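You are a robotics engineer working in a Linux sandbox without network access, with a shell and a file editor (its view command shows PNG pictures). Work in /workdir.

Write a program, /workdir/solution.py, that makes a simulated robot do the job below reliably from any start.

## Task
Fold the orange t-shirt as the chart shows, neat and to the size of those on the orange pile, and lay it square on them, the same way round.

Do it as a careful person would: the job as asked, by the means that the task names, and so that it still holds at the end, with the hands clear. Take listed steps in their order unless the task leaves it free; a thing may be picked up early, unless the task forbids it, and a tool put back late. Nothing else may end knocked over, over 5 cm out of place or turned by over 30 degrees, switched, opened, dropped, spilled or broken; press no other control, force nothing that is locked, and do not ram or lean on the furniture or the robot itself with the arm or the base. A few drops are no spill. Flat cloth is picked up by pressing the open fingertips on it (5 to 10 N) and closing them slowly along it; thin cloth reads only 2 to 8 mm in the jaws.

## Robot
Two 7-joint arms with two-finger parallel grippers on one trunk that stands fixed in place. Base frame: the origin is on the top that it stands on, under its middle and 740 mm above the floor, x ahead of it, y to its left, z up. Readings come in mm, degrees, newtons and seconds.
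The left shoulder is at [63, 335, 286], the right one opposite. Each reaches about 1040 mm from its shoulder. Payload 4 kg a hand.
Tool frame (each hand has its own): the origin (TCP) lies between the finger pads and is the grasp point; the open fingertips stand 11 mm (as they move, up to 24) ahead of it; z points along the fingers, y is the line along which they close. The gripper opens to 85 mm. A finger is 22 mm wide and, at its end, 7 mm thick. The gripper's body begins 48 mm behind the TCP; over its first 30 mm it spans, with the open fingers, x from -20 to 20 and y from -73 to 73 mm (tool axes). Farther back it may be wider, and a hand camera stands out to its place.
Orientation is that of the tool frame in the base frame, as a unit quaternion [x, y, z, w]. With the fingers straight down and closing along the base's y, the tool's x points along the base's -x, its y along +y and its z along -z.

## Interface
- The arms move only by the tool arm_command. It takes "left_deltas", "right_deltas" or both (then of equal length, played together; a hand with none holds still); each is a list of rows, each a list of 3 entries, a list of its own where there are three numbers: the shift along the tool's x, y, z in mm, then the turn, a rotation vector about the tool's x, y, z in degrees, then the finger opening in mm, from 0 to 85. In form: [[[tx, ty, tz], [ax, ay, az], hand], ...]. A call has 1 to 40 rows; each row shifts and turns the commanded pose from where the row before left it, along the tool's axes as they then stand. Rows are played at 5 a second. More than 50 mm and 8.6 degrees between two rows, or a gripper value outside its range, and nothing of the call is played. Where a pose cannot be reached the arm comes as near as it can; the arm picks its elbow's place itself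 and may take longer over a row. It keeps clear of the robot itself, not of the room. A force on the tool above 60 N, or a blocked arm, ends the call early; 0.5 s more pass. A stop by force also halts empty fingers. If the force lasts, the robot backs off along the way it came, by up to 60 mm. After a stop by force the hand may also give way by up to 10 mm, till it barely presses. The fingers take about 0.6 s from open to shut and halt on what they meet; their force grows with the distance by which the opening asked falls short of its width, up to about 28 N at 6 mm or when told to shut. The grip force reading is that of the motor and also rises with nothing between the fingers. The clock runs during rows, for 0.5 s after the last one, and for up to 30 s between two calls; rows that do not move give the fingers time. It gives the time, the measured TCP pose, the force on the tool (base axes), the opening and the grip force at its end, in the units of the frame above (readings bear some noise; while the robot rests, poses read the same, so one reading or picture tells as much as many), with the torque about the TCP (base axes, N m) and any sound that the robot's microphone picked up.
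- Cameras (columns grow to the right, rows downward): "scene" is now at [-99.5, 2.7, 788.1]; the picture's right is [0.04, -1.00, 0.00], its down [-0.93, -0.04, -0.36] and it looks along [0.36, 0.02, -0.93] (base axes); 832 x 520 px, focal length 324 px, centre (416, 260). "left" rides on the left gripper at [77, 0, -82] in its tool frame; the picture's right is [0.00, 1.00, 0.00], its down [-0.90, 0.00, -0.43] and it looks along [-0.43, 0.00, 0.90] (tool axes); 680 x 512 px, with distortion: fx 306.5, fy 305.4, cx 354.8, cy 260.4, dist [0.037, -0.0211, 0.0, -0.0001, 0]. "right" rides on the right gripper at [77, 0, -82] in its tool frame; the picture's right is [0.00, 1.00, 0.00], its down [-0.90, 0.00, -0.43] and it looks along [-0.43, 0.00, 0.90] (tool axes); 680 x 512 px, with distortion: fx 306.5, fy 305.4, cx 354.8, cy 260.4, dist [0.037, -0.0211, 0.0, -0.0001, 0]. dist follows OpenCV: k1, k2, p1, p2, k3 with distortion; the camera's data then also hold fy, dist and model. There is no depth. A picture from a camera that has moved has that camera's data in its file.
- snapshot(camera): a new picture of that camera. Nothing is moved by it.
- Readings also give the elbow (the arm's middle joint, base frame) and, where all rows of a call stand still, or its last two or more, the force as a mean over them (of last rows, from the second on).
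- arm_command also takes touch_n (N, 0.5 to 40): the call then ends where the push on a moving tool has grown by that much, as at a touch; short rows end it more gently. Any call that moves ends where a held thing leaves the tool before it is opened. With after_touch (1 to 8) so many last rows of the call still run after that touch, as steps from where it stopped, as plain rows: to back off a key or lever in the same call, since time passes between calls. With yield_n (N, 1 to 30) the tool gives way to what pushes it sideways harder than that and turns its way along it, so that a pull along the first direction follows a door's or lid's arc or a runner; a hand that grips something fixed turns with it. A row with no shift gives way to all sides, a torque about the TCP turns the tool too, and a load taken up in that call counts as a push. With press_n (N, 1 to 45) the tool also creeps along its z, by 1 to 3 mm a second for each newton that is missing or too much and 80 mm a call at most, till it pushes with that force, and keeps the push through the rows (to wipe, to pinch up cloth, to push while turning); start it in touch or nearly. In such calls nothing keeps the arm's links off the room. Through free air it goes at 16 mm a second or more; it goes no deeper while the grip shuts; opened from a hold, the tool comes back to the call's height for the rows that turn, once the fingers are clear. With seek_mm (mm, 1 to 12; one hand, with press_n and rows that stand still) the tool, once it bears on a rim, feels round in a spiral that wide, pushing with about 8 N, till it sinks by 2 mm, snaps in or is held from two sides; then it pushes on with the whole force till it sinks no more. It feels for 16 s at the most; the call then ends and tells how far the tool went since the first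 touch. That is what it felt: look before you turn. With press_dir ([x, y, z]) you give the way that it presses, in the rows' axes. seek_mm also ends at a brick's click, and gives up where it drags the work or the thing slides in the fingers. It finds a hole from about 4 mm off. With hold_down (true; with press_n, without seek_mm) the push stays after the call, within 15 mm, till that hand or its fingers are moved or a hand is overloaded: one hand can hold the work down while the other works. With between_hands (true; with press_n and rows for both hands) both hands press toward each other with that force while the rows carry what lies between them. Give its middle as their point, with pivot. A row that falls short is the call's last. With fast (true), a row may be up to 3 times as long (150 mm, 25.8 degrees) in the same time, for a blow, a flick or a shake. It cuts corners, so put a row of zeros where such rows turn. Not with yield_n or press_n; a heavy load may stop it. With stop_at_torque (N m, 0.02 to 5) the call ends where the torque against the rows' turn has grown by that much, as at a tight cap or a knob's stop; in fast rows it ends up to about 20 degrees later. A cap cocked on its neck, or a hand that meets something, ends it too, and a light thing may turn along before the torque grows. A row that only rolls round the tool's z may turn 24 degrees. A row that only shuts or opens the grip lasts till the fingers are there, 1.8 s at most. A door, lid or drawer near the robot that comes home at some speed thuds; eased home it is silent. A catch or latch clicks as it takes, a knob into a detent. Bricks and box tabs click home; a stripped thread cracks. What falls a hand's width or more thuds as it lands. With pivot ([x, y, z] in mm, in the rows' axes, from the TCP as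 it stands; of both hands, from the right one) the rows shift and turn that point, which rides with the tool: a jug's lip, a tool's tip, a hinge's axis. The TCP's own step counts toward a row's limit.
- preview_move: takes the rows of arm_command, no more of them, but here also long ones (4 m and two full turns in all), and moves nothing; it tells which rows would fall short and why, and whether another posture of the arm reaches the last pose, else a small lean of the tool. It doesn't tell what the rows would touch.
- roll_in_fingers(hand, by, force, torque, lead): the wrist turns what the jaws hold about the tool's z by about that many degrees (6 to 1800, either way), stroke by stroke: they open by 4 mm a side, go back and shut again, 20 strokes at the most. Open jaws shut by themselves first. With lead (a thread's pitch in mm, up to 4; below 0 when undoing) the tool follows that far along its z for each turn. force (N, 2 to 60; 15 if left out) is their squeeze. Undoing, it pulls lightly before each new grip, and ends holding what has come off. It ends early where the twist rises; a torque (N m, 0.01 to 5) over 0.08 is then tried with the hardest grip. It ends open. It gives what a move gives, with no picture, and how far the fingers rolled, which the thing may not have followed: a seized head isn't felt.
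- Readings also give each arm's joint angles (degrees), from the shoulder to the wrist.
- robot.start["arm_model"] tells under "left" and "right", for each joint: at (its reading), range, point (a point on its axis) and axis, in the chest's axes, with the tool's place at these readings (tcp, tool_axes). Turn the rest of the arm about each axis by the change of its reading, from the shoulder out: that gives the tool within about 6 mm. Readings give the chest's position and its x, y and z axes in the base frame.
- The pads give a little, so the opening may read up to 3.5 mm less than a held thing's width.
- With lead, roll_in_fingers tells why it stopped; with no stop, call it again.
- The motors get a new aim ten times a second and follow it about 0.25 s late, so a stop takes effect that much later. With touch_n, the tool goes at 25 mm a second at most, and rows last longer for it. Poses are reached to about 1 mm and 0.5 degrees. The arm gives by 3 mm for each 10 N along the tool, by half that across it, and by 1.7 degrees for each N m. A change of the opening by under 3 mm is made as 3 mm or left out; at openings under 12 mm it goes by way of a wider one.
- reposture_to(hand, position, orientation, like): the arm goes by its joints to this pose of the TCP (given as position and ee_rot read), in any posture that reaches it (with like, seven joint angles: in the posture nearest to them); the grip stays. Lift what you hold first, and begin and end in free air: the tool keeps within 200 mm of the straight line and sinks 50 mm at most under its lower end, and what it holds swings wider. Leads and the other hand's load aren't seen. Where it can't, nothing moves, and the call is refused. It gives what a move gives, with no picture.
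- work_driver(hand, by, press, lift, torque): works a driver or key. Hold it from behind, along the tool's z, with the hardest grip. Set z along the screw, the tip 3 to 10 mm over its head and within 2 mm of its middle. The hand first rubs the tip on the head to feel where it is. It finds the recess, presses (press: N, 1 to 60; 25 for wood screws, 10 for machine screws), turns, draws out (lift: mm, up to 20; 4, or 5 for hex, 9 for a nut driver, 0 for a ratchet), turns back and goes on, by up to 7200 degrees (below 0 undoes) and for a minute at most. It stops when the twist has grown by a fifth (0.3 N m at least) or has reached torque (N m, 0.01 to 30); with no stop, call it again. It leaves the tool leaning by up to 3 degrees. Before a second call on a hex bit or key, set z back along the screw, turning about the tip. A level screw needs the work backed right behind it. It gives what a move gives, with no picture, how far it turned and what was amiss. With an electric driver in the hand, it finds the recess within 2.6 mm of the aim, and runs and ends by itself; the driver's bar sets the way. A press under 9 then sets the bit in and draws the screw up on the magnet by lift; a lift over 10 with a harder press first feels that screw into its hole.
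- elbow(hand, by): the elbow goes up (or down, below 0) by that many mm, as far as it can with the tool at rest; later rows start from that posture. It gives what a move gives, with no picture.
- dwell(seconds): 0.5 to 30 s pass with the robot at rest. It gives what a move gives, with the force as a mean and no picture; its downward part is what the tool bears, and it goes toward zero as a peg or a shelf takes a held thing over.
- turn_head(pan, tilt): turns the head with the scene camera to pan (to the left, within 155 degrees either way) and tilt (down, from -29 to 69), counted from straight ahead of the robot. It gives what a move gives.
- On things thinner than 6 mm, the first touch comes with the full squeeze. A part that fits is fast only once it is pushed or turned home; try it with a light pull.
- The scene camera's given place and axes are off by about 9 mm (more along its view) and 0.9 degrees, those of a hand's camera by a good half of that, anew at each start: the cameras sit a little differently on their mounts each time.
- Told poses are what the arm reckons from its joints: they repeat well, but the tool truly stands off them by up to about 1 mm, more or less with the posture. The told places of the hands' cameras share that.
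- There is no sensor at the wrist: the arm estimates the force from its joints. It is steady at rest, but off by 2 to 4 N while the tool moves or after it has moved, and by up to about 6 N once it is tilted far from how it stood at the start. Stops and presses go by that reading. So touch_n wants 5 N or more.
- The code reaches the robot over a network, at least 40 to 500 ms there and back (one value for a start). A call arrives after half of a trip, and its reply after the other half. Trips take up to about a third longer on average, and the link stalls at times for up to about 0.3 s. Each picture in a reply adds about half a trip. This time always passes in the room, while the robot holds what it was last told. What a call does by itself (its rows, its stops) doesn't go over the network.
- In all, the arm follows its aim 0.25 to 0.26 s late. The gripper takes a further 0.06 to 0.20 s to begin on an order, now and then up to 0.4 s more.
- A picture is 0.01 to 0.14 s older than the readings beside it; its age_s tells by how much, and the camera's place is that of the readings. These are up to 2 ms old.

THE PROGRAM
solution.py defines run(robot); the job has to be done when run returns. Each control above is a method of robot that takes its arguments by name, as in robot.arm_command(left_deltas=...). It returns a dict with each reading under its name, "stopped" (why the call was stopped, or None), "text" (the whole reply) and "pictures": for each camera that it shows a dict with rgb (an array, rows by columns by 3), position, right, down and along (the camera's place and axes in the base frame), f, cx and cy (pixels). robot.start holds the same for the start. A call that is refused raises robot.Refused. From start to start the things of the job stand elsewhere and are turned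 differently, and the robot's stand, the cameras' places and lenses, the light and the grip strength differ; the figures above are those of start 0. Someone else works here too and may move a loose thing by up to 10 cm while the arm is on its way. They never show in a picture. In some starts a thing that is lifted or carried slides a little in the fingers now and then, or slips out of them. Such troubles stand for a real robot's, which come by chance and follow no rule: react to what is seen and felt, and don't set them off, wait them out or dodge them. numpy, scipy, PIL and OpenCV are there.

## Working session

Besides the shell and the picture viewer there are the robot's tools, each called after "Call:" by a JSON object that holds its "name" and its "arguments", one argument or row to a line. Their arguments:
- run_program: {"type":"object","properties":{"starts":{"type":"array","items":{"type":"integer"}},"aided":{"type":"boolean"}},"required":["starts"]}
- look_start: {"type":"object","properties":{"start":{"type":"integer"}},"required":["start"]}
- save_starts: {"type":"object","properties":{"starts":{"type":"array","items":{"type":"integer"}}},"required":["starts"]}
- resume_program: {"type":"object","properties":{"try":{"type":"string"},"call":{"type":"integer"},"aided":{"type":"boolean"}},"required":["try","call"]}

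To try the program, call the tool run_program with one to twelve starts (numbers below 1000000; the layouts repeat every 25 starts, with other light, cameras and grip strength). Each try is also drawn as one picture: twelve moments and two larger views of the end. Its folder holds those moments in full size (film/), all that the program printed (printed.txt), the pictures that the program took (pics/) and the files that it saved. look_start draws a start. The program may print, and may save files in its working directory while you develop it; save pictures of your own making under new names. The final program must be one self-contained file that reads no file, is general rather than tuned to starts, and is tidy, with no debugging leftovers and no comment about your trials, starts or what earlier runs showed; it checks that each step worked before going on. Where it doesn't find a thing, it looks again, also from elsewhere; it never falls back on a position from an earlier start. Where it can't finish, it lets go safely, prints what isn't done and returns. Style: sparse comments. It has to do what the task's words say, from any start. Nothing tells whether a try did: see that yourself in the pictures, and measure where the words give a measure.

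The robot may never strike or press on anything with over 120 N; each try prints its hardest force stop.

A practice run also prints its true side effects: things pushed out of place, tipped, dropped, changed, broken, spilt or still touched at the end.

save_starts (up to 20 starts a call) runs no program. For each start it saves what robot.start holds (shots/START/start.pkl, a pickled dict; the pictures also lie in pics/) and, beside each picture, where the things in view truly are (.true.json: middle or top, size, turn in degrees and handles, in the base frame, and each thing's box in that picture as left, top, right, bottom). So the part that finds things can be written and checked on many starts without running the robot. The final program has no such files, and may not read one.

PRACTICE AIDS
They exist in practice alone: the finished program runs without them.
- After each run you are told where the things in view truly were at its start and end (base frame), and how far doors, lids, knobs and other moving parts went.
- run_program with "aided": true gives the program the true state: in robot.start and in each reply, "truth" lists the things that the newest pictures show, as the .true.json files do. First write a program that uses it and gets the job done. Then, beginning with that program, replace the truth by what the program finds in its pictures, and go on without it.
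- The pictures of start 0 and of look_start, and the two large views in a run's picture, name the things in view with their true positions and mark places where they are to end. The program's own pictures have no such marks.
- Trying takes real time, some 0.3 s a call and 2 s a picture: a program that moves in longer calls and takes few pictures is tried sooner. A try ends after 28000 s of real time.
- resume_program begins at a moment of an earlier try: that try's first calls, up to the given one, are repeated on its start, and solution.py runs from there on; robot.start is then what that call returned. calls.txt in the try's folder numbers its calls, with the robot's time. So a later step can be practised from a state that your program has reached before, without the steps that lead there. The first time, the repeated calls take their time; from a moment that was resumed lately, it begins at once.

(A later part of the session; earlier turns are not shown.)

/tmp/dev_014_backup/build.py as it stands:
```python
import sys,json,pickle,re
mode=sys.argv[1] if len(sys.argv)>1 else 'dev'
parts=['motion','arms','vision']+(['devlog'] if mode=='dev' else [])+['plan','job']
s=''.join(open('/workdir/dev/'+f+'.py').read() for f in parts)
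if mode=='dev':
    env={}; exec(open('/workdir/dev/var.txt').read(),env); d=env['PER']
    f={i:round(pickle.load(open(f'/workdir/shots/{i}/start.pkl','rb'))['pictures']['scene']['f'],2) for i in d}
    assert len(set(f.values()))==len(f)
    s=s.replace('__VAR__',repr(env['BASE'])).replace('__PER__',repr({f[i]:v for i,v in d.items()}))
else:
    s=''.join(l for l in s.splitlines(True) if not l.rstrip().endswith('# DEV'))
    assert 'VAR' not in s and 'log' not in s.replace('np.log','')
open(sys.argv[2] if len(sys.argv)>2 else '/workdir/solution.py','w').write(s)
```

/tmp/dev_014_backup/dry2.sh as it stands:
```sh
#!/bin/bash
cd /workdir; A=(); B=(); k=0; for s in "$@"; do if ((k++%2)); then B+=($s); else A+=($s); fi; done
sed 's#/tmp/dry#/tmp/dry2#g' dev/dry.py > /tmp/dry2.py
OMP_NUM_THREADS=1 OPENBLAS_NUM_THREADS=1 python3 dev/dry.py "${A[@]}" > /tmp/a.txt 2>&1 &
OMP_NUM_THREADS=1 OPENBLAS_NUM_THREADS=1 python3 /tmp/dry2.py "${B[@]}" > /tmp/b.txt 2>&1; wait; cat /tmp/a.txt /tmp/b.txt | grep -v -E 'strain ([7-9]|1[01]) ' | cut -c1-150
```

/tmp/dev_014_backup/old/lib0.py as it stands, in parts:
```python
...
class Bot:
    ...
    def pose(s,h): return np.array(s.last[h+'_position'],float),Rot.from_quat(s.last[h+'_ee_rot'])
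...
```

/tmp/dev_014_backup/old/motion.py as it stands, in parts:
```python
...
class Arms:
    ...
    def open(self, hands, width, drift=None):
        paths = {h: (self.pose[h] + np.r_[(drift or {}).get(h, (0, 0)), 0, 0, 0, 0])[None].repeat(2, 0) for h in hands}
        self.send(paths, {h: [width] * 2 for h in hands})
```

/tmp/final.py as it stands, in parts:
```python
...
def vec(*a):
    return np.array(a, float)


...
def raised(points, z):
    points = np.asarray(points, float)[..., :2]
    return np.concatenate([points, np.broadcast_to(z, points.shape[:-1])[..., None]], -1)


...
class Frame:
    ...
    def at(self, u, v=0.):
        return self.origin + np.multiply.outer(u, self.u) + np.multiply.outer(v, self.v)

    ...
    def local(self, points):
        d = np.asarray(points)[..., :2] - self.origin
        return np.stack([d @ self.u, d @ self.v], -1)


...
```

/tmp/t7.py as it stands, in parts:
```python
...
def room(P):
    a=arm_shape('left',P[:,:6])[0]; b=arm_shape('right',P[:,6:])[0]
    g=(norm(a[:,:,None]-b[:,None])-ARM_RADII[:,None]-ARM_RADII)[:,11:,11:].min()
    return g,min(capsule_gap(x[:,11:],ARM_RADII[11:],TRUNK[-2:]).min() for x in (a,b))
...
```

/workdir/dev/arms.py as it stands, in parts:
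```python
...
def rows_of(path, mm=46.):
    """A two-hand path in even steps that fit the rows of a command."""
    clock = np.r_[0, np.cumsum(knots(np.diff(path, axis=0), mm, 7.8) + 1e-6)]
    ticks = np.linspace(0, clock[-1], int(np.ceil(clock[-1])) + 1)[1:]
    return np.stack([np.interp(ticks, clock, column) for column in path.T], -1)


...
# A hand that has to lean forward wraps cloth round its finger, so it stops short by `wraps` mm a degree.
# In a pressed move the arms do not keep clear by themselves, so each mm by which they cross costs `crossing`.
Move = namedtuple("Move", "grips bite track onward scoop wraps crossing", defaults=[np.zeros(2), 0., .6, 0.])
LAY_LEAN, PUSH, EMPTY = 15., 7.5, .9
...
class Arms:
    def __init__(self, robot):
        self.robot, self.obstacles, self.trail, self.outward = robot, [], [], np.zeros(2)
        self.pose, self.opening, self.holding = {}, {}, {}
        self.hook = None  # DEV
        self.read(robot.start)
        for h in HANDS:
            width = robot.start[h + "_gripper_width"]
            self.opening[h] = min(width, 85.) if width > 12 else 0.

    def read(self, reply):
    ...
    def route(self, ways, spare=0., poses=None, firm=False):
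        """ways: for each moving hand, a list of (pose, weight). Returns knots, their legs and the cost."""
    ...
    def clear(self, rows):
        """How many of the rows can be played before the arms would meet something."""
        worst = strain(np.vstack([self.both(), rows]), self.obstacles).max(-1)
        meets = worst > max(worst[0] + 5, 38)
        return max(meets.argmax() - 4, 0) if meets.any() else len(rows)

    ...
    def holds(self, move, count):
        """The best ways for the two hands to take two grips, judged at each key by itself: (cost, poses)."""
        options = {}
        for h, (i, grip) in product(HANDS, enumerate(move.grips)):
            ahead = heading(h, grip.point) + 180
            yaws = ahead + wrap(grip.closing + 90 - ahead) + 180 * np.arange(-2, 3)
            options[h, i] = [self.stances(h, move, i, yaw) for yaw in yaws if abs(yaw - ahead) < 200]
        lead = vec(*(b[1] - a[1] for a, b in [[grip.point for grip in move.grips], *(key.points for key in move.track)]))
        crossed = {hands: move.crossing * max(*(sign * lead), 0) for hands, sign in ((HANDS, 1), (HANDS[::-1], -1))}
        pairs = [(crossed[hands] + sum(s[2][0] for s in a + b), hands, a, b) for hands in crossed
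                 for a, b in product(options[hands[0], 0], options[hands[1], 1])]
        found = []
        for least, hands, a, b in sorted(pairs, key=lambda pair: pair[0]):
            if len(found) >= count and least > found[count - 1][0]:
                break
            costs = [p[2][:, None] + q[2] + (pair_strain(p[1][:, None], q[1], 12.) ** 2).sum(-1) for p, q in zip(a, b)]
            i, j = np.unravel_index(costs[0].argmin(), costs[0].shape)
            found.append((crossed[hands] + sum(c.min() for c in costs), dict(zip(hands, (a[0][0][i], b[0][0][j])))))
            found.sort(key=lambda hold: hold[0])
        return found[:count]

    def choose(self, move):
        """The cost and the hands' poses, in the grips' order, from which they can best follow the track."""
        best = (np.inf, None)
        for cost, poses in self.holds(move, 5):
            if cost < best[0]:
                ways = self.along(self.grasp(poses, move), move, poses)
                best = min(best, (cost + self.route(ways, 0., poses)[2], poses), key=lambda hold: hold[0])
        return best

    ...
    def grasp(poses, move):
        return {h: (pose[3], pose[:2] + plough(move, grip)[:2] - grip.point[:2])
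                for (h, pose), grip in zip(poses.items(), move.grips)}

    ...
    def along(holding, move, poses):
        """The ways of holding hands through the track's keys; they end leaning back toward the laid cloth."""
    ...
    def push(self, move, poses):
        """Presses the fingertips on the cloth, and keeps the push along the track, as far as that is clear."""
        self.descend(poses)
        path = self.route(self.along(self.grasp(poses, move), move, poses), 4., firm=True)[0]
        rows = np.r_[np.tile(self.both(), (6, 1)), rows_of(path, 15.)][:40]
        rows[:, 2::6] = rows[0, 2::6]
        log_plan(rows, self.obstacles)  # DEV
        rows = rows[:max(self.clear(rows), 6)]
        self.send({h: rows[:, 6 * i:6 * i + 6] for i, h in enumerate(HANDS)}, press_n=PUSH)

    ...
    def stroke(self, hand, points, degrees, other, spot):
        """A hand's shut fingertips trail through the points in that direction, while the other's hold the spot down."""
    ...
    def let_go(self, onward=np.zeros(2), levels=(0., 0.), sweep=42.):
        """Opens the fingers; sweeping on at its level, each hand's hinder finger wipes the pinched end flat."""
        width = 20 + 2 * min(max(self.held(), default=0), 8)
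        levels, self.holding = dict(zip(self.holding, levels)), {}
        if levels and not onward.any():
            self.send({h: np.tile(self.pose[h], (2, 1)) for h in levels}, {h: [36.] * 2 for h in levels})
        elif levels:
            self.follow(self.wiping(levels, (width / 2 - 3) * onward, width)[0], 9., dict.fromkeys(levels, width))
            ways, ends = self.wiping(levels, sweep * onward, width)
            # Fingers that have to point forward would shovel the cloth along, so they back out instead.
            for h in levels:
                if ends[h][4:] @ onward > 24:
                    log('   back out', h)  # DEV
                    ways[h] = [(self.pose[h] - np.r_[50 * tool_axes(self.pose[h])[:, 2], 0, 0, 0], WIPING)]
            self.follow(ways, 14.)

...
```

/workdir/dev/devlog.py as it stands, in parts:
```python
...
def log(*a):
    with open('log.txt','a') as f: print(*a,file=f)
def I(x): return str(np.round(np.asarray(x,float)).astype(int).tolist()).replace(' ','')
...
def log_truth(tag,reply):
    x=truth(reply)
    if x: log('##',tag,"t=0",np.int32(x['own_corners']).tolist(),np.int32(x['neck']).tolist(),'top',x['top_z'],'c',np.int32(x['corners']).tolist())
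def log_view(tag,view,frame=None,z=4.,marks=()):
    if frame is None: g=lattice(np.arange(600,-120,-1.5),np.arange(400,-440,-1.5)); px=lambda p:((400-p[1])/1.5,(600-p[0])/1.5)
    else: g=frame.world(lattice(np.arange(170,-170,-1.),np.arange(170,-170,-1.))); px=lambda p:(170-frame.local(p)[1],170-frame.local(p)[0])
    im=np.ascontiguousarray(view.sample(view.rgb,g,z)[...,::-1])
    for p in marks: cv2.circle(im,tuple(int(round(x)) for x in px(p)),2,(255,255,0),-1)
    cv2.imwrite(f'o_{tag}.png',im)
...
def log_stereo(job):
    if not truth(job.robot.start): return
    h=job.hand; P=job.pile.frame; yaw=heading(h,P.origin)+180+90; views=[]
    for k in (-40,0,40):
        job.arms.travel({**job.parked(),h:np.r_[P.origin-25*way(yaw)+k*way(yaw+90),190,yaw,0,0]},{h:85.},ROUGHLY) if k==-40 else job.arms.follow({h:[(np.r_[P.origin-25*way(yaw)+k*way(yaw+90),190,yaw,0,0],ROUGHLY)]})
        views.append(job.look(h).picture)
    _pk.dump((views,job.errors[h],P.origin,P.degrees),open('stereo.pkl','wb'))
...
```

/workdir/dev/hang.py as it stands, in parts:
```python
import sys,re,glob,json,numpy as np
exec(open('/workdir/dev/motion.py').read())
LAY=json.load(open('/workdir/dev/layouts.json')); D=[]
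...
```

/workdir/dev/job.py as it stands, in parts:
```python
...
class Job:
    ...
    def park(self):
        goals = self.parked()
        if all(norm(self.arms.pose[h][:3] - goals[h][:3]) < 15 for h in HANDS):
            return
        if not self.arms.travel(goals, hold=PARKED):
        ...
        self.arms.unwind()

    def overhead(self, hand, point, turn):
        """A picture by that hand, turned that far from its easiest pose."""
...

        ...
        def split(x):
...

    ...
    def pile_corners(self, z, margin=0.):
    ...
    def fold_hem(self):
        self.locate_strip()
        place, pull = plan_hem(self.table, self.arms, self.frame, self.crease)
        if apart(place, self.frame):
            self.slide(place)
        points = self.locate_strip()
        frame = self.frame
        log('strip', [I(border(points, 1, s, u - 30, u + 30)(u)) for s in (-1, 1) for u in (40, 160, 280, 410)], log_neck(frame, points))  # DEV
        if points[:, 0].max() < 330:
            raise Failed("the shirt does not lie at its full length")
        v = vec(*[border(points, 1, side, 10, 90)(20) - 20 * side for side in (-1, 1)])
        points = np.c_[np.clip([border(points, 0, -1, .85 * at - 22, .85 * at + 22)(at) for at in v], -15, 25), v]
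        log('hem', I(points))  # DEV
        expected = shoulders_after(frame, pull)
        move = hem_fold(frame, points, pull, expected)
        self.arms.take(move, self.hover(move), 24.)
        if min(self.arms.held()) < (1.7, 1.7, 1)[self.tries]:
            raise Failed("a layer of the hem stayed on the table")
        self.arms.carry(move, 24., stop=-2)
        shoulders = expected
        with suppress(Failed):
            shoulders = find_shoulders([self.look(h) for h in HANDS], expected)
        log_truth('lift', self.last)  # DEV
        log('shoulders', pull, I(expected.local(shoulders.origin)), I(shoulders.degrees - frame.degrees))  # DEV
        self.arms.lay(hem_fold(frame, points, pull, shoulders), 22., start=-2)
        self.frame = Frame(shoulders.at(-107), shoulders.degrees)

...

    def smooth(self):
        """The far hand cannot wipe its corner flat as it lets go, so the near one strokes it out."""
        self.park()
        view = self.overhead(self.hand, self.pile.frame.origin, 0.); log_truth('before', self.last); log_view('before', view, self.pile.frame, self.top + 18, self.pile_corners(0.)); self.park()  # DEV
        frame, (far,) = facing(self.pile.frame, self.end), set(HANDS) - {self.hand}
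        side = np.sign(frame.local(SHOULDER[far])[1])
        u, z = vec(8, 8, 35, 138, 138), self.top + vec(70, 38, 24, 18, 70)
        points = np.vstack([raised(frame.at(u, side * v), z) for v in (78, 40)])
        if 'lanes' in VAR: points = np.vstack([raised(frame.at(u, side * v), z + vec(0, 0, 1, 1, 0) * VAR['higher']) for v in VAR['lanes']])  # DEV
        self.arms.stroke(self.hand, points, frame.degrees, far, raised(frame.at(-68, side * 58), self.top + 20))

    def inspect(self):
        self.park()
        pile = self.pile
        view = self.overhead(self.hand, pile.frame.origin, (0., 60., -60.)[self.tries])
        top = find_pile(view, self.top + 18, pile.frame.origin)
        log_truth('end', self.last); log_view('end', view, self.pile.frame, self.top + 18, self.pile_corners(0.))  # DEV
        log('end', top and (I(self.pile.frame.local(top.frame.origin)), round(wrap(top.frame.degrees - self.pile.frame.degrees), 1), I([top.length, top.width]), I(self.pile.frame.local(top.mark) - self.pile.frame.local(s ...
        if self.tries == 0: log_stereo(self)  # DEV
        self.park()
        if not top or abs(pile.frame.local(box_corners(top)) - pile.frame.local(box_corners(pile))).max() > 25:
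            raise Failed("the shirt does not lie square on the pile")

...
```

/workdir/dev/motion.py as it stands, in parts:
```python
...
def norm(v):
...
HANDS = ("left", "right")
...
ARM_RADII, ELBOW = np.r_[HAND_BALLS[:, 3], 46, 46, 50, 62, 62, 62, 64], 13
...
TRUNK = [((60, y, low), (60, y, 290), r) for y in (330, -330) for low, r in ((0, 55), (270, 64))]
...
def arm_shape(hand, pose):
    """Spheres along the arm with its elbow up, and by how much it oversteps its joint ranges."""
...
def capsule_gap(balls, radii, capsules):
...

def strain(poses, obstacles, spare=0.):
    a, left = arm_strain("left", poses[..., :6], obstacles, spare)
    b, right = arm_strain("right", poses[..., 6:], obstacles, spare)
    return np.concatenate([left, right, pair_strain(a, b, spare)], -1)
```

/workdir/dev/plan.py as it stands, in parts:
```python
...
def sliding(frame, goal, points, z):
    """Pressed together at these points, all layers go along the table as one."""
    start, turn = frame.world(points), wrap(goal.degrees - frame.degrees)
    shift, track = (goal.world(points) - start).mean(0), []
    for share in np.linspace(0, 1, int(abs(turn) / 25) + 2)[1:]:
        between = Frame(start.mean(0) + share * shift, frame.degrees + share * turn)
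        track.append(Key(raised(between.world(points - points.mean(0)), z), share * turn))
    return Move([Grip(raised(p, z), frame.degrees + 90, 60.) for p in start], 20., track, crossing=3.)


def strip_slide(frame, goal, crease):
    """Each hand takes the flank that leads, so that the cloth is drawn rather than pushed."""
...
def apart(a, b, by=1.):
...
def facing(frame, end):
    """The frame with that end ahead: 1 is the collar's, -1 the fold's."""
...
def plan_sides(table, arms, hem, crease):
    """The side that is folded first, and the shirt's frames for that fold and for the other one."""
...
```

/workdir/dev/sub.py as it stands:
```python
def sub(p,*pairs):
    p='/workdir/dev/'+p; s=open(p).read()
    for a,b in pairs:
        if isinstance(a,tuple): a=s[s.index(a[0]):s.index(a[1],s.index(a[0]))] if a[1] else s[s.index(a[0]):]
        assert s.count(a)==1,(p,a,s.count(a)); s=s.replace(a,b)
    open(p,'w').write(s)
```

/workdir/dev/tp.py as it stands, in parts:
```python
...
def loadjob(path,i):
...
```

```bash
cd /workdir; cat > /tmp/e.py <<'E'
exec(open('/workdir/dev/sub.py').read())
sub('arms.py',
('''# In a pressed move the arms do not keep clear by themselves, so each mm by which they cross costs `crossing`.
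Move = namedtuple("Move", "grips bite track onward scoop wraps crossing", defaults=[np.zeros(2), 0., .6, 0.])''',
 '''# In a pressed move the elbows wander and do not dodge, so the arms should not cross and need more room.
Move = namedtuple("Move", "grips bite track onward scoop wraps pressed", defaults=[np.zeros(2), 0., .6, False])'''),
('''move.crossing * max(''','''3 * move.pressed * max('''),
('''                ways = self.along(self.grasp(poses, move), move, poses)
                best = min(best, (cost + self.route(ways, 0., poses)[2], poses), key=lambda hold: hold[0])
''','''                path, _, effort = self.route(self.along(self.grasp(poses, move), move, poses), 0., poses)
                cost += effort + .05 * move.pressed * max(100 - elbow_room(path), 0) ** 2
                best = min(best, (cost, poses), key=lambda hold: hold[0])
'''))
sub('motion.py',('''def strain(poses, obstacles, spare=0.):''','''def elbow_room(path):
    """How near the elbows come to each other or to the camera post."""
    a, b = (arm_shape(h, path[:, 6 * i:6 * i + 6])[0][:, ELBOW - 2:] for i, h in enumerate(HANDS))
    radii = ARM_RADII[ELBOW - 2:]
    between = norm(a[:, :, None] - b[:, None]) - radii[:, None] - radii
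    return min(between.min(), capsule_gap(np.r_[a, b], radii, TRUNK[-2:]).min())


def strain(poses, obstacles, spare=0.):'''))
sub('plan.py',('''crossing=3.)''','''pressed=True)'''))
sub('arms.py',('''        rows = rows[:max(self.clear(rows), 6)]
''','''        log('   push room', I(elbow_room(rows)), I(rows[0]), I(rows[-1]), 'BEST')  # DEV
        rows = rows[:max(self.clear(rows), 6)]
'''))
E
python3 /tmp/e.py; python3 dev/build.py; time bash dev/dry2.sh 3 19 6 20
```

```text
===== 3 79.2 s sim 245
plan 10 prior 2127 rough 2130 ['2', '2', '154'] 3 s 1 [461,-198,132] [378,-289,128]  BEST
   push room 141 [143,34,12,132,0,0,367,-215,12,132,0,0] [76,-36,12,129,-15,14,283,-300,12,128,-4,-1] BEST
plan 142 prior 260 rough 276 ['33', '2'] 26 s [412,-202,128] 120.0  BEST
   push room 199 [199,71,12,128,0,0,405,-193,12,128,0,0] [239,151,12,128,0,0,445,-113,12,128,0,0] BEST
plan 71 prior 30 rough 66 ['60', '5'] 23 s [324,-111,98] 1  BEST
   push room 94 [333,29,21,128,0,0,210,-66,21,308,0,0] [402,-110,21,98,0,0,248,-132,21,278,0,0] BEST
===== 6 114.5 s sim 262
   spread [3207,5839,17926] [172,173,284] BEST
plan 10 prior 1005 rough 1050 ['245', '93', '162'] 4 s -1 [92,239,308] [46,189,304] stay BEST
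   push room 76 [53,159,15,128,-10,13,265,-114,12,128,0,0] [0,111,15,149,0,4,194,-176,12,124,-5,-6] BEST
plan 142 prior 79 rough 223 ['152', '31'] 24 s [126,170,-56] 75.0  BEST
   push room 174 [136,202,16,124,-11,17,328,-85,12,124,0,0] [216,182,16,124,-4,4,408,-105,12,124,0,0] BEST
plan 71 prior 32 rough 71 ['77', '5'] 24 s [265,-68,13] 1  BEST
   push room 120 [345,-14,21,123,0,0,215,-100,21,123,0,0] [237,5,21,193,0,0,273,-147,21,193,0,0] BEST
===== 19 113.5 s sim 271
plan 10 prior 418 rough 450 ['131', '59', '130'] 3 s 1 [252,-166,100] [192,-196,100] stay BEST
   push room 89 [103,208,16,100,-4,24,166,-140,14,280,1,-8] [43,179,16,107,0,18,104,-170,14,280,-4,-14] BEST
plan 142 prior 65 rough 161 ['110', '20'] 28 s [193,-217,80] 75.0  BEST
   push room 204 [202,207,15,100,-3,16,263,-133,12,100,0,0] [341,159,15,80,0,0,282,-181,12,80,0,0] BEST
plan 71 prior 30 rough 90 ['392', '5'] 38 s [242,-93,70] 1  BEST
   push room 92 [164,70,21,260,0,0,318,44,21,260,0,0] [165,-76,21,250,0,0,312,-129,21,250,0,0] BEST
===== 20 102.8 s sim 273
plan 10 prior 559 rough 590 ['124', '64', '168'] 4 s 1 [252,-166,100] [198,-183,104] stay BEST
   push room 74 [104,209,16,100,-4,24,165,-140,14,100,1,-8] [24,181,16,105,0,18,109,-162,14,104,-4,-13] BEST
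plan 142 prior 104 rough 193 ['113', '29'] 28 s [200,-208,84] 120.0  BEST
   push room 181 [180,220,16,104,-5,19,264,-114,12,104,0,0] [321,177,16,84,0,0,285,-167,12,84,0,0] BEST
plan 71 prior 35 rough 112 ['450', '17'] 31 s [204,-147,74] 1  BEST
   push room 89 [146,26,22,264,-1,-4,301,15,21,264,0,0] [125,-140,22,254,-4,0,277,-178,21,254,0,0] BEST
real	3m36.873s
user	6m38.770s
sys	0m7.995s
```

```bash
cd /workdir; cat > /tmp/t8.py <<'E'
exec(open('/workdir/dev/tp.py').read())
import re,glob
os.makedirs('/tmp/tp'+sys.argv[1],exist_ok=True); os.chdir('/tmp/tp'+sys.argv[1])
for run in sys.argv[1:]:
    job=loadjob(f'/workdir/runs/{run}/state_spread().pkl',int(run.split('start')[1])%25); A=job.arms
    old=[l for l in open(f'/workdir/runs/{run}/log.txt') if l.startswith('plan')][0].strip()
    open('log.txt','w').close()
    side,a,b=plan_sides(job.table,A,job.hem,job.crease)
    out=''
    if apart(a,b):
        mv=strip_slide(a,b,job.crease); c,poses=A.choose(mv); path=A.route(A.along(A.grasp(poses,mv),mv,poses),4.,poses,firm=True)[0]
        out=f'room {elbow_room(rows_of(path,15.)):.0f} strain {strain(rows_of(path,15.),A.obstacles).max():.0f} {I(path[0])} {I(path[-1])}'
    print(run,old,'\n      ',[l for l in open('log.txt') if l.startswith('plan')][0].strip(),'\n      ',out)
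E
export OMP_NUM_THREADS=1 OPENBLAS_NUM_THREADS=1
python3 /tmp/t8.py 029_start3 030_start203 030_start206 030_start223 030_start216 029_start6 031_start23 030_start200 > /tmp/a.txt 2>&1 & python3 /tmp/t8.py 031_start9 031_start19 031_start20 031_start22 031_start4 031_start11 031_start14 031_start0 > /tmp/b.txt 2>&1; wait; cat /tmp/a.txt /tmp/b.txt
```

```text
029_start3 plan 10 prior 1115 rough 1162 ['212', '93', '27'] 18 s -1 [69,248,312] [46,189,304] stay BEST 
       plan 10 prior 1117 rough 1172 ['212', '93', '220'] 3 s -1 [69,248,312] [46,189,304] stay BEST 
       room 73 strain 0 [35,164,15,132,-13,15,266,-92,11,132,0,0] [0,111,12,150,0,4,193,-176,11,124,-5,-6]
030_start203 plan 10 prior 1273 rough 1319 ['208', '98', '27'] 16 s -1 [69,248,312] [46,189,304] stay BEST 
       plan 10 prior 1275 rough 1329 ['208', '98', '217'] 4 s -1 [69,248,312] [46,189,304] stay BEST 
       room 73 strain 0 [36,164,15,132,-13,15,267,-92,11,132,0,0] [1,111,12,149,0,4,194,-176,11,124,-5,-6]
030_start206 plan 10 prior 1402 rough 1449 ['224', '129', '27'] 11 s -1 [69,248,312] [46,189,304] stay BEST 
       plan 10 prior 1404 rough 1459 ['223', '129', '228'] 4 s -1 [69,248,312] [46,189,304] stay BEST 
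       room 73 strain 0 [35,164,15,132,-13,15,266,-93,11,132,0,0] [0,111,12,150,0,4,193,-176,11,124,-5,-6]
030_start223 plan 10 prior 1299 rough 1346 ['207', '131', '28'] 6 s -1 [69,248,312] [46,189,304] stay BEST 
       plan 10 prior 1301 rough 1356 ['206', '130', '243'] 3 s -1 [69,248,312] [46,189,304] stay BEST 
       room 73 strain 0 [36,165,15,132,-13,15,267,-92,11,132,0,0] [1,112,12,149,0,4,194,-175,11,124,-5,-6]
030_start216 plan 10 prior 1320 rough 1323 ['4', '4', '67'] 20 s 1 [473,-187,136] [413,-257,136]  BEST 
       plan 10 prior 1317 rough 1319 ['1', '1', '65'] 3 s 1 [473,-187,136] [413,-257,136]  BEST 
       room 132 strain 0 [139,22,11,136,0,0,380,-211,11,136,0,0] [79,-48,11,136,-11,9,320,-281,11,136,0,0]
029_start6 plan 10 prior 1437 rough 1484 ['229', '107', '27'] 8 s -1 [69,248,312] [46,189,304] stay BEST 
       plan 10 prior 1440 rough 1495 ['245', '106', '223'] 3 s -1 [69,248,312] [46,189,304] stay BEST 
       room 73 strain 0 [35,164,15,132,-13,15,266,-92,11,132,0,0] [0,111,12,150,0,4,193,-176,11,124,-5,-6]
031_start23 plan 10 prior 1348 rough 1395 ['202', '113', '28'] 4 s -1 [69,248,312] [46,189,304] stay BEST 
       plan 10 prior 1350 rough 1405 ['200', '112', '216'] 3 s -1 [69,248,312] [46,189,304] stay BEST 
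       room 73 strain 0 [36,165,15,132,-13,15,267,-92,11,132,0,0] [1,111,12,149,0,4,194,-176,11,124,-5,-6]
030_start200 plan 10 prior 383 rough 413 ['116', '65', '100'] 20 s -1 [252,166,260] [198,183,256] stay BEST 
       plan 10 prior 387 rough 417 ['119', '66', '167'] 3 s -1 [252,166,260] [198,183,256] stay BEST 
       room 72 strain 0 [165,140,13,260,1,8,104,-209,15,260,-4,-24] [110,162,11,256,-5,13,25,-181,11,255,0,-18]
031_start9 plan 10 prior 393 rough 423 ['123', '65', '100'] 17 s -1 [252,166,260] [198,183,256]  BEST 
       plan 10 prior 397 rough 428 ['126', '66', '168'] 4 s -1 [252,166,260] [198,183,256]  BEST 
       room 70 strain 0 [165,140,13,260,1,8,103,-209,15,260,-4,-24] [109,162,11,256,-4,13,24,-181,11,255,0,-18]
031_start19 plan 10 prior 445 rough 475 ['123', '65', '100'] 17 s -1 [252,166,260] [198,183,256]  BEST 
       plan 10 prior 449 rough 480 ['126', '66', '168'] 4 s -1 [252,166,260] [198,183,256]  BEST 
       room 70 strain 0 [165,140,13,260,1,8,103,-209,15,260,-4,-24] [109,162,11,256,-4,13,24,-181,11,255,0,-18]
031_start20 plan 10 prior 415 rough 445 ['122', '65', '100'] 19 s -1 [252,166,260] [198,183,256]  BEST 
       plan 10 prior 418 rough 449 ['124', '66', '168'] 4 s -1 [252,166,260] [198,183,256]  BEST 
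       room 71 strain 0 [165,140,13,260,1,8,103,-209,15,260,-4,-24] [110,162,11,256,-4,13,24,-181,11,255,0,-18]
031_start22 plan 10 prior 312 rough 349 ['235', '88', '79'] 4 s -1 [278,163,256] [244,178,252]  BEST 
       plan 10 prior 316 rough 353 ['237', '91', '88'] 4 s -1 [278,163,256] [244,178,252]  BEST 
       room 89 strain 1 [189,138,12,256,1,4,104,-201,15,256,-5,-19] [154,160,11,252,-5,9,45,-173,11,251,0,-17]
031_start4 plan 10 prior 304 rough 341 ['237', '53', '78'] 45 s 1 [278,-163,104] [244,-178,108]  BEST 
       plan 10 prior 301 rough 338 ['237', '53', '89'] 5 s 1 [278,-163,104] [244,-178,108]  BEST 
       room 92 strain 0 [104,201,15,104,-5,19,189,-138,12,104,1,-4] [45,173,11,109,-1,17,153,-160,11,108,-5,-9]
031_start11 plan 10 prior 431 rough 461 ['124', '63', '101'] 29 s 1 [252,-166,100] [198,-183,104] stay BEST 
       plan 10 prior 428 rough 459 ['124', '64', '168'] 3 s 1 [252,-166,100] [198,-183,104] stay BEST 
       room 70 strain 0 [103,209,15,100,-4,24,165,-140,13,100,1,-8] [24,181,11,105,0,18,109,-162,11,104,-4,-13]
031_start14 plan 10 prior 447 rough 479 ['250', '58', '109'] 15 s 1 [252,-166,100] [192,-196,100] stay BEST 
       plan 10 prior 445 rough 476 ['250', '59', '132'] 3 s 1 [252,-166,100] [192,-196,100] stay BEST 
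       room 85 strain 0 [102,208,15,100,-4,24,164,-140,13,280,1,-8] [42,179,11,107,0,18,104,-170,11,280,-4,-14]
031_start0 plan 10 prior 465 rough 496 ['250', '58', '109'] 33 s 1 [252,-166,100] [192,-196,100] stay BEST 
       plan 10 prior 462 rough 494 ['251', '59', '131'] 3 s 1 [252,-166,100] [192,-196,100] stay BEST 
       room 85 strain 0 [103,208,15,100,-4,24,164,-140,13,280,1,-8] [43,179,11,107,0,18,104,-170,11,280,-4,-14]
```

```bash
cd /workdir; cat > /tmp/e.py <<'E'
exec(open('/workdir/dev/sub.py').read())
sub('arms.py',
('''        self.pose, self.opening, self.holding = {}, {}, {}
''','''        self.pose, self.opening, self.holding, self.unwiped = {}, {}, {}, {}
'''),
('''        levels, self.holding = dict(zip(self.holding, levels)), {}
''','''        levels, self.holding, self.unwiped = dict(zip(self.holding, levels)), {}, {}
'''),
('''                    log('   back out', h)  # DEV
''','''                    log('   back out', h)  # DEV
                    self.unwiped[h] = self.pose[h][:2]
'''))
sub('job.py',
(('''    def smooth(self):''','''    def inspect(self):'''),
'''    def smooth(self, hand, corner):
        """That hand could not wipe its corner flat as it let go; it holds the shirt while the other strokes the corner."""
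        self.park()
        view = self.overhead(self.hand, self.pile.frame.origin, 0.); log_truth('before', self.last); log_view('before', view, self.pile.frame, self.top + 18, self.pile_corners(0.)); self.park()  # DEV
        frame, (other,) = facing(self.pile.frame, self.end), set(HANDS) - {hand}
        side = np.sign(frame.local(corner)[1])
        u, z = vec(8, 8, 35, 138, 138), self.top + vec(70, 38, 24, 18, 70)
        points = np.vstack([raised(frame.at(u, side * v), z) for v in (78, 40)])
        self.arms.stroke(other, points, frame.degrees, hand, raised(frame.at(-68, side * 58), self.top + 20))

'''),
('''        with suppress(Failed):
            self.smooth()
''','''        for hand, corner in self.arms.unwiped.items():
            with suppress(Failed):
                self.smooth(hand, corner)
'''),
('''        if self.tries == 0: log_stereo(self)  # DEV
''',''))
E
python3 /tmp/e.py; python3 dev/build.py; grep -n "def inspect" -B16 -A3 dev/job.py; cat dev/sub.py; FULL=1 bash dev/dry2.sh 15 13 | grep -A30 -E "back out|=====" | grep -v -E "^(take|side|hem|crease|STEP|slid|strip|   moved|   hem|   mis|survey)" | tail -50
```

```text
333-        self.arms.carry(move, 26., stop=-4)
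334-        self.robot.dwell(seconds=1)
335-        peek(self, 'hang')  # DEV
336-        self.arms.hook = lambda: peek(self, 'laid')  # DEV
337-        self.arms.lay(move, 22., start=-4)
338-
339-    def smooth(self, hand, corner):
340-        """That hand could not wipe its corner flat as it let go; it holds the shirt while the other strokes the corner."""
341-        self.park()
342-        view = self.overhead(self.hand, self.pile.frame.origin, 0.); log_truth('before', self.last); log_view('before', view, self.pile.frame, self.top + 18, self.pile_corners(0.)); self.park()  # DEV
343-        frame, (other,) = facing(self.pile.frame, self.end), set(HANDS) - {hand}
344-        side = np.sign(frame.local(corner)[1])
345-        u, z = vec(8, 8, 35, 138, 138), self.top + vec(70, 38, 24, 18, 70)
346-        points = np.vstack([raised(frame.at(u, side * v), z) for v in (78, 40)])
347-        self.arms.stroke(other, points, frame.degrees, hand, raised(frame.at(-68, side * 58), self.top + 20))
348-
349:    def inspect(self):
350-        self.park()
351-        pile = self.pile
352-        view = self.overhead(self.hand, pile.frame.origin, (0., 60., -60.)[self.tries])
def sub(p,*pairs):
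    p='/workdir/dev/'+p; s=open(p).read()
    for a,b in pairs:
        if isinstance(a,tuple): a=s[s.index(a[0]):s.index(a[1],s.index(a[0]))] if a[1] else s[s.index(a[0]):]
        assert s.count(a)==1,(p,a,s.count(a)); s=s.replace(a,b)
    open(p,'w').write(s)
t=260.4 r=143  | r [44,-599,111,113,14,6] e0/0 F[0,0,0] w5.5
t=263.4 r=143  | l [299,-39,265,150,-8,-17] e0/0 F[0,0,0] w5.5 | r [203,-542,271,133,7,3] e0/0 F[0,0,0] w5.5
t=266.4 r=143  | l [380,479,330,205,0,0] e0/0 F[0,0,0] w5.5 | r [380,-479,330,155,0,0] e0/0 F[0,0,0] w5.5
t=268.2 r=143  | l [380,478,330,205,0,0] e0/0 F[0,0,0] w5.5 | r [207,-622,320,117,0,0] e0/0 F[0,0,0] w85.0
## end t=0 [[335, -54, 2], [247, -370, 2], [44, -192, 1], [54, -109, 1]] [82, -181, 35] top 104.0 c [[335, -54, 2], [45, -82, 28], [48, -217, 12], [34
end ('[-1,8]', 0.0, '[215,193]', '[2,6]')
t=270.0 r=144  | l [380,478,330,205,0,0] e0/0 F[0,0,0] w5.5 | r [380,-478,330,155,0,0] e0/0 F[0,0,0] w85.0

===== 13 115.0 s sim 264
VAR {}
t=3.4 r=0  | l [418,231,392,106,0,0] e0/0 F[0,0,0] w85.0 | r [418,-534,321,80,0,0] e0/0 F[0,0,0] w85.0
t=6.6 r=0  | l [380,478,330,205,0,0] e0/0 F[0,0,0] w85.0 | r [380,-479,330,155,0,0] e0/0 F[0,0,0] w85.0
t=10.4 r=0  | l [380,478,330,205,0,0] e0/0 F[0,0,0] w85.0 | r [179,-584,320,34,0,0] e0/0 F[0,0,0] w85.0
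t=15.8 r=0  | l [380,478,330,205,0,0] e0/0 F[0,0,0] w85.0 | r [252,-532,320,214,0,0] e0/0 F[0,0,0] w85.0
t=18.0 r=0  | l [380,478,330,205,0,0] e0/0 F[0,0,0] w85.0 | r [266,-368,380,276,0,0] e0/0 F[0,0,0] w85.0
t=20.2 r=0  | l [380,478,330,205,0,0] e0/0 F[0,0,0] w85.0 | r [280,-204,320,338,0,0] e0/0 F[0,0,0] w85.0
t=21.6 r=0  | l [380,478,330,205,0,0] e0/0 F[0,0,0] w85.0 | r [258,-65,320,363,0,0] e0/0 F[0,0,0] w85.0
t=27.0 r=0  | l [380,478,330,205,0,0] e0/0 F[0,0,0] w85.0 | r [348,-60,320,183,0,0] e0/0 F[0,0,0] w85.0
t=29.2 r=1  | l [373,129,385,194,1,-1] e0/0 F[0,0,0] w85.0 | r [364,-270,385,169,0,0] e0/0 F[0,0,0] w85.0
t=31.4 r=1  | l [367,-218,320,184,2,-3] e0/0 F[0,0,0] w85.0 | r [380,-478,330,155,0,0] e0/0 F[0,0,0] w85.0
t=32.8 r=1  | l [347,-54,320,190,0,0] e0/0 F[0,0,0] w85.0 | r [380,-478,330,155,0,0] e0/0 F[0,0,0] w85.0
t=38.2 r=1  | l [259,-71,320,10,0,0] e0/0 F[0,0,0] w85.0 | r [380,-478,330,155,0,0] e0/0 F[0,0,0] w85.0
   pile err [0,0] 0.0
plan 10 prior 305 rough 351 ['148', '86', '126'] 6 s -1 [205,209,276] [125,219,276]  BEST
t=41.4 r=27  | l [322,215,383,111,0,0] e0/0 F[0,0,0] w85.0 | r [380,-478,330,155,0,0] e0/0 F[0,0,0] w85.0
t=44.4 r=27  | l [380,478,330,205,0,0] e0/0 F[0,0,0] w85.0 | r [380,-478,330,155,0,0] e0/0 F[0,0,0] w85.0
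t=47.8 r=30  | l [331,217,261,98,0,0] e0/0 F[0,0,0] w40.0 | r [350,-371,244,172,0,0] e0/0 F[0,0,0] w40.0
t=51.0 r=30  | l [289,-7,54,7,0,0] e0/0 F[0,0,0] w40.0 | r [324,-278,54,187,0,0] e0/0 F[0,0,0] w40.0
t=52.0 r=30  | l [289,-7,5,7,0,0] e0/0 F[0,0,0] w40.0 | r [324,-278,5,187,0,0] e0/0 F[0,0,0] w40.0
t=54.6 r=30  | l [289,-7,3,7,0,0] e0/0 F[0,0,0] w5.5 | r [324,-278,3,187,0,0] e0/0 F[0,0,0] w5.5
--
   back out left
t=228.8 r=115  | l [134,-486,115,109,-11,-26] e0/0 F[0,0,0] w31.0 | r [123,-676,58,109,20,5] e0/0 F[0,0,0] w31.0
t=231.8 r=115  | l [249,-35,271,154,-6,-14] e0/0 F[0,0,0] w31.0 | r [243,-584,264,131,11,3] e0/0 F[0,0,0] w31.0
t=234.8 r=115  | l [380,478,330,205,0,0] e0/0 F[0,0,0] w31.0 | r [380,-478,330,155,0,0] e0/0 F[0,0,0] w31.0
t=236.4 r=115  | l [380,478,330,205,0,0] e0/0 F[0,0,0] w31.0 | r [240,-594,320,124,0,0] e0/0 F[0,0,0] w85.0
## before t=0 [[293, 21, 2], [332, -305, 2], [77, -217, 1], [55, -136, 1]] [108, -192, 35] top 104.0 c [[293, 21, 2], [36, -115, 28], [89, -238, 12], 
t=238.0 r=115  | l [380,478,330,205,0,0] e0/0 F[0,0,0] w31.0 | r [380,-478,330,155,0,0] e0/0 F[0,0,0] w85.0
t=241.0 r=115  | l [315,-46,268,150,-8,-4] e0/0 F[0,0,0] w5.5 | r [272,-483,246,130,8,3] e0/0 F[0,0,0] w5.5
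t=243.8 r=115  | l [260,-480,116,104,-16,-31] e0/0 F[0,0,0] w5.5 | r [182,-486,111,109,24,12] e0/0 F[0,0,0] w5.5
t=245.0 r=115  | l [260,-480,69,104,-16,-31] e0/0 F[0,0,0] w5.5
t=247.2 r=115  | l [260,-480,69,104,-16,-31] e0/0 F[0,0,0] w5.5
t=255.0 r=115  | r [71,-564,111,109,14,5] e0/0 F[0,0,0] w5.5
t=258.0 r=115  | l [319,-7,273,154,-8,-16] e0/0 F[0,0,0] w5.5 | r [224,-522,279,132,7,2] e0/0 F[0,0,0] w5.5
t=260.8 r=115  | l [380,479,330,205,0,0] e0/0 F[0,0,0] w5.5 | r [380,-478,330,155,0,0] e0/0 F[0,0,0] w5.5
t=262.4 r=115  | l [380,478,330,205,0,0] e0/0 F[0,0,0] w5.5 | r [240,-594,320,124,0,0] e0/0 F[0,0,0] w85.0
## end t=0 [[293, 21, 2], [332, -305, 2], [77, -217, 1], [55, -136, 1]] [108, -192, 35] top 104.0 c [[293, 21, 2], [36, -115, 28], [89, -238, 12], [38
end ('[-2,8]', 0.0, '[215,193]', '[1,6]')
t=264.0 r=115  | l [380,478,330,205,0,0] e0/0 F[0,0,0] w5.5 | r [380,-478,330,155,0,0] e0/0 F[0,0,0] w85.0
```

Call:
{"name": "run_program", "arguments": {
  "starts": [3,6,19,20,22,9,15,13,14,25,30,11],
  "aided": true
}}

```text
start 3: the program ran to its end; ended at 452 s after 182 calls; force stops 0; side effects: none; picture: runs/033_start3/film.png
truly, at the start (base frame, mm): orange t-shirt middle [182.0, -159.0, 23.0], its own corners (two of the hem, then the upper outer ends) [[156.0, 58.0, 2.0], [407.0, -152.0, 2.0], [162.0, -264.0, 1.0], [90.0, -221.0, 1.0]], the middle of its top edge [167.0, -225.0, 35.0], 38% lying open; folded orange t-shirt middle [473.0, -360.0, 31.0], turned 125.0 degrees; folded orange t-shirt middle [472.0, -357.0, 10.0], turned 122.0 degrees
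truly, at the end (base frame, mm): orange t-shirt middle [487.0, -357.0, 53.0], its own corners (two of the hem, then the upper outer ends) [[411.0, -454.0, 50.0], [373.0, -372.0, 52.0], [435.0, -355.0, 47.0], [464.0, -381.0, 54.0]], the middle of its top edge [384.0, -416.0, 53.0], 27% lying open; folded orange t-shirt middle [473.0, -360.0, 31.0], turned 125.0 degrees; folded orange t-shirt middle [472.0, -357.0, 10.0], turned 122.0 degrees

start 6: the program ran to its end; ended at 517 s after 186 calls; force stops 0; side effects: none; picture: runs/033_start6/film.png
truly, at the start (base frame, mm): orange t-shirt middle [180.0, -122.0, 23.0], its own corners (two of the hem, then the upper outer ends) [[208.0, 95.0, 2.0], [401.0, -171.0, 2.0], [135.0, -219.0, 1.0], [77.0, -159.0, 1.0]], the middle of its top edge [150.0, -182.0, 35.0], 38% lying open; folded orange t-shirt middle [439.0, -375.0, 31.0], turned 134.0 degrees; folded orange t-shirt middle [442.0, -374.0, 10.0], turned 131.0 degrees
truly, at the end (base frame, mm): orange t-shirt middle [441.0, -367.0, 53.0], its own corners (two of the hem, then the upper outer ends) [[398.0, -464.0, 52.0], [338.0, -422.0, 57.0], [380.0, -383.0, 51.0], [451.0, -421.0, 50.0]], the middle of its top edge [344.0, -434.0, 59.0], 27% lying open; folded orange t-shirt middle [439.0, -375.0, 31.0], turned 134.0 degrees; folded orange t-shirt middle [442.0, -374.0, 10.0], turned 131.0 degrees

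start 19: the program ran to its end; ended at 523 s after 203 calls; force stops 0; side effects: none; picture: runs/033_start19/film.png
truly, at the start (base frame, mm): orange t-shirt middle [70.0, -161.0, 23.0], its own corners (two of the hem, then the upper outer ends) [[234.0, -16.0, 2.0], [203.0, -343.0, 2.0], [-28.0, -204.0, 1.0], [-33.0, -120.0, 1.0]], the middle of its top edge [7.0, -186.0, 35.0], 38% lying open; folded orange t-shirt middle [149.0, -562.0, 31.0], turned 81.0 degrees; folded orange t-shirt middle [151.0, -558.0, 10.0], turned 78.0 degrees
truly, at the end (base frame, mm): orange t-shirt middle [160.0, -568.0, 53.0], its own corners (two of the hem, then the upper outer ends) [[41.0, -585.0, 52.0], [67.0, -508.0, 54.0], [133.0, -622.0, 51.0], [127.0, -567.0, 50.0]], the middle of its top edge [40.0, -539.0, 43.0], 28% lying open; folded orange t-shirt middle [149.0, -562.0, 31.0], turned 81.0 degrees; folded orange t-shirt middle [151.0, -558.0, 10.0], turned 78.0 degrees

start 20: the program ran to its end; ended at 539 s after 211 calls; force stops 1, the hardest at 60 N; side effects: none; picture: runs/033_start20/film.png
truly, at the start (base frame, mm): orange t-shirt middle [61.0, -161.0, 23.0], its own corners (two of the hem, then the upper outer ends) [[209.0, 0.0, 2.0], [213.0, -328.0, 2.0], [-31.0, -215.0, 1.0], [-45.0, -132.0, 1.0]], the middle of its top edge [2.0, -193.0, 35.0], 38% lying open; folded orange t-shirt middle [124.0, -547.0, 31.0], turned 94.0 degrees; folded orange t-shirt middle [124.0, -553.0, 10.0], turned 91.0 degrees
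truly, at the end (base frame, mm): orange t-shirt middle [128.0, -545.0, 53.0], its own corners (two of the hem, then the upper outer ends) [[15.0, -602.0, 51.0], [20.0, -516.0, 53.0], [112.0, -597.0, 50.0], [128.0, -569.0, 51.0]], the middle of its top edge [1.0, -544.0, 41.0], 28% lying open; folded orange t-shirt middle [124.0, -547.0, 31.0], turned 94.0 degrees; folded orange t-shirt middle [124.0, -553.0, 10.0], turned 91.0 degrees

start 22: the program ran to its end; ended at 562 s after 210 calls; force stops 0; side effects: none; picture: runs/033_start22/film.png
truly, at the start (base frame, mm): orange t-shirt middle [172.0, -201.0, 23.0], its own corners (two of the hem, then the upper outer ends) [[354.0, -80.0, 2.0], [280.0, -399.0, 2.0], [70.0, -231.0, 1.0], [76.0, -147.0, 1.0]], the middle of its top edge [107.0, -218.0, 35.0], 37% lying open; folded orange t-shirt middle [212.0, -612.0, 31.0], turned 108.0 degrees; folded orange t-shirt middle [214.0, -621.0, 10.0], turned 105.0 degrees
truly, at the end (base frame, mm): orange t-shirt middle [197.0, -613.0, 53.0], its own corners (two of the hem, then the upper outer ends) [[128.0, -696.0, 58.0], [74.0, -622.0, 39.0], [181.0, -600.0, 46.0], [199.0, -631.0, 46.0]], the middle of its top edge [100.0, -670.0, 52.0], 28% lying open; folded orange t-shirt middle [212.0, -612.0, 31.0], turned 108.0 degrees; folded orange t-shirt middle [214.0, -621.0, 10.0], turned 105.0 degrees

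start 9: the program ran to its end; ended at 659 s after 246 calls; force stops 0; side effects: none; picture: runs/033_start9/film.png
truly, at the start (base frame, mm): orange t-shirt middle [82.0, -166.0, 23.0], its own corners (two of the hem, then the upper outer ends) [[221.0, 3.0, 2.0], [243.0, -324.0, 2.0], [-7.0, -224.0, 1.0], [-25.0, -142.0, 1.0]], the middle of its top edge [25.0, -201.0, 35.0], 38% lying open; folded orange t-shirt middle [149.0, -533.0, 31.0], turned 78.0 degrees; folded orange t-shirt middle [151.0, -532.0, 10.0], turned 76.0 degrees
truly, at the end (base frame, mm): orange t-shirt middle [156.0, -540.0, 52.0], its own corners (two of the hem, then the upper outer ends) [[50.0, -539.0, 51.0], [66.0, -465.0, 54.0], [122.0, -582.0, 51.0], [98.0, -550.0, 50.0]], the middle of its top edge [45.0, -501.0, 47.0], 27% lying open; folded orange t-shirt middle [149.0, -533.0, 31.0], turned 78.0 degrees; folded orange t-shirt middle [151.0, -532.0, 10.0], turned 76.0 degrees

start 15: the program ran to its end; ended at 518 s after 193 calls; force stops 0; side effects: none; picture: runs/033_start15/film.png
truly, at the start (base frame, mm): orange t-shirt middle [148.0, -167.0, 23.0], its own corners (two of the hem, then the upper outer ends) [[335.0, -54.0, 2.0], [247.0, -370.0, 2.0], [44.0, -192.0, 1.0], [54.0, -109.0, 1.0]], the middle of its top edge [82.0, -181.0, 35.0], 38% lying open; folded orange t-shirt middle [187.0, -582.0, 31.0], turned 113.0 degrees; folded orange t-shirt middle [189.0, -587.0, 10.0], turned 110.0 degrees
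truly, at the end (base frame, mm): orange t-shirt middle [175.0, -578.0, 52.0], its own corners (two of the hem, then the upper outer ends) [[126.0, -679.0, 51.0], [55.0, -589.0, 50.0], [183.0, -644.0, 52.0], [139.0, -631.0, 48.0]], the middle of its top edge [65.0, -630.0, 36.0], 28% lying open; folded orange t-shirt middle [187.0, -581.0, 31.0], turned 113.0 degrees; folded orange t-shirt middle [189.0, -587.0, 10.0], turned 110.0 degrees
Not done: the shirt does not lie square on the pile

start 13: the program ran to its end; ended at 552 s after 196 calls; force stops 0; side effects: none; picture: runs/033_start13/film.png
truly, at the start (base frame, mm): orange t-shirt middle [163.0, -154.0, 23.0], its own corners (two of the hem, then the upper outer ends) [[293.0, 21.0, 2.0], [332.0, -305.0, 2.0], [77.0, -217.0, 1.0], [55.0, -136.0, 1.0]], the middle of its top edge [108.0, -192.0, 35.0], 38% lying open; folded orange t-shirt middle [215.0, -557.0, 31.0], turned 109.0 degrees; folded orange t-shirt middle [217.0, -565.0, 10.0], turned 106.0 degrees
truly, at the end (base frame, mm): orange t-shirt middle [222.0, -555.0, 52.0], its own corners (two of the hem, then the upper outer ends) [[138.0, -640.0, 52.0], [106.0, -555.0, 52.0], [214.0, -620.0, 53.0], [176.0, -522.0, 54.0]], the middle of its top edge [110.0, -584.0, 47.0], 27% lying open; folded orange t-shirt middle [215.0, -557.0, 31.0], turned 109.0 degrees; folded orange t-shirt middle [217.0, -565.0, 10.0], turned 106.0 degrees

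start 14: the program ran to its end; ended at 534 s after 195 calls; force stops 0; side effects: none; picture: runs/033_start14/film.png
truly, at the start (base frame, mm): orange t-shirt middle [120.0, -146.0, 23.0], its own corners (two of the hem, then the upper outer ends) [[277.0, 6.0, 2.0], [263.0, -321.0, 2.0], [25.0, -194.0, 1.0], [16.0, -111.0, 1.0]], the middle of its top edge [59.0, -175.0, 35.0], 38% lying open; folded orange t-shirt middle [198.0, -560.0, 31.0], turned 97.0 degrees; folded orange t-shirt middle [198.0, -568.0, 10.0], turned 95.0 degrees
truly, at the end (base frame, mm): orange t-shirt middle [202.0, -561.0, 53.0], its own corners (two of the hem, then the upper outer ends) [[93.0, -629.0, 53.0], [73.0, -526.0, 51.0], [192.0, -540.0, 55.0], [191.0, -551.0, 52.0]], the middle of its top edge [91.0, -583.0, 49.0], 29% lying open; folded orange t-shirt middle [198.0, -560.0, 31.0], turned 97.0 degrees; folded orange t-shirt middle [198.0, -568.0, 10.0], turned 95.0 degrees

start 25: the program ran to its end; ended at 542 s after 214 calls; force stops 1, the hardest at 60 N; side effects: none; picture: runs/033_start25/film.png
truly, at the start (base frame, mm): orange t-shirt middle [66.0, -145.0, 23.0], its own corners (two of the hem, then the upper outer ends) [[191.0, 34.0, 2.0], [239.0, -290.0, 2.0], [-18.0, -210.0, 1.0], [-43.0, -130.0, 1.0]], the middle of its top edge [12.0, -184.0, 34.0], 38% lying open; folded orange t-shirt middle [114.0, -535.0, 31.0], turned 108.0 degrees; folded orange t-shirt middle [116.0, -544.0, 10.0], turned 105.0 degrees
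truly, at the end (base frame, mm): orange t-shirt middle [112.0, -533.0, 53.0], its own corners (two of the hem, then the upper outer ends) [[29.0, -612.0, 50.0], [-13.0, -534.0, 49.0], [117.0, -593.0, 52.0], [87.0, -568.0, 51.0]], the middle of its top edge [-4.0, -563.0, 56.0], 28% lying open; folded orange t-shirt middle [114.0, -535.0, 31.0], turned 108.0 degrees; folded orange t-shirt middle [116.0, -544.0, 10.0], turned 105.0 degrees

start 30: the program ran to its end; ended at 650 s after 216 calls; force stops 0; side effects: none; picture: runs/033_start30/film.png
truly, at the start (base frame, mm): orange t-shirt middle [245.0, 168.0, 23.0], its own corners (two of the hem, then the upper outer ends) [[174.0, -39.0, 2.0], [39.0, 260.0, 2.0], [308.0, 254.0, 1.0], [354.0, 183.0, 1.0]], the middle of its top edge [286.0, 221.0, 35.0], 38% lying open; folding chart middle [532.0, 75.0, 133.0], turned -70.0 degrees; folded orange t-shirt middle [152.0, 526.0, 31.0], turned -77.0 degrees; folded orange t-shirt middle [151.0, 535.0, 10.0], turned -80.0 degrees
truly, at the end (base frame, mm): orange t-shirt middle [90.0, 506.0, 53.0], its own corners (two of the hem, then the upper outer ends) [[223.0, 585.0, 49.0], [194.0, 442.0, 53.0], [144.0, 505.0, 53.0], [187.0, 535.0, 57.0]], the middle of its top edge [183.0, 472.0, 69.0], 25% lying open; folded orange t-shirt middle [152.0, 526.0, 31.0], turned -77.0 degrees; spray starch can middle [680.0, -400.0, 102.0], turned -114.0 degrees; folded orange t-shirt middle [151.0, 535.0, 10.0], turned -80.0 degrees
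Not done: the shirt does not lie square on the pile

start 11: the program ran to its end; ended at 579 s after 216 calls; force stops 0; side effects: none; picture: runs/033_start11/film.png
truly, at the start (base frame, mm): orange t-shirt middle [96.0, -185.0, 23.0], its own corners (two of the hem, then the upper outer ends) [[229.0, -12.0, 2.0], [262.0, -339.0, 2.0], [9.0, -247.0, 1.0], [-12.0, -165.0, 1.0]], the middle of its top edge [40.0, -222.0, 35.0], 38% lying open; folded orange t-shirt middle [119.0, -541.0, 31.0], turned 118.0 degrees; folded orange t-shirt middle [122.0, -543.0, 10.0], turned 115.0 degrees
truly, at the end (base frame, mm): orange t-shirt middle [100.0, -537.0, 52.0], its own corners (two of the hem, then the upper outer ends) [[43.0, -633.0, 48.0], [-8.0, -556.0, 47.0], [66.0, -524.0, 46.0], [82.0, -551.0, 49.0]], the middle of its top edge [15.0, -618.0, 33.0], 28% lying open; folded orange t-shirt middle [118.0, -541.0, 31.0], turned 118.0 degrees; folded orange t-shirt middle [122.0, -543.0, 10.0], turned 115.0 degrees
Not done: the shirt does not lie square on the pile
```

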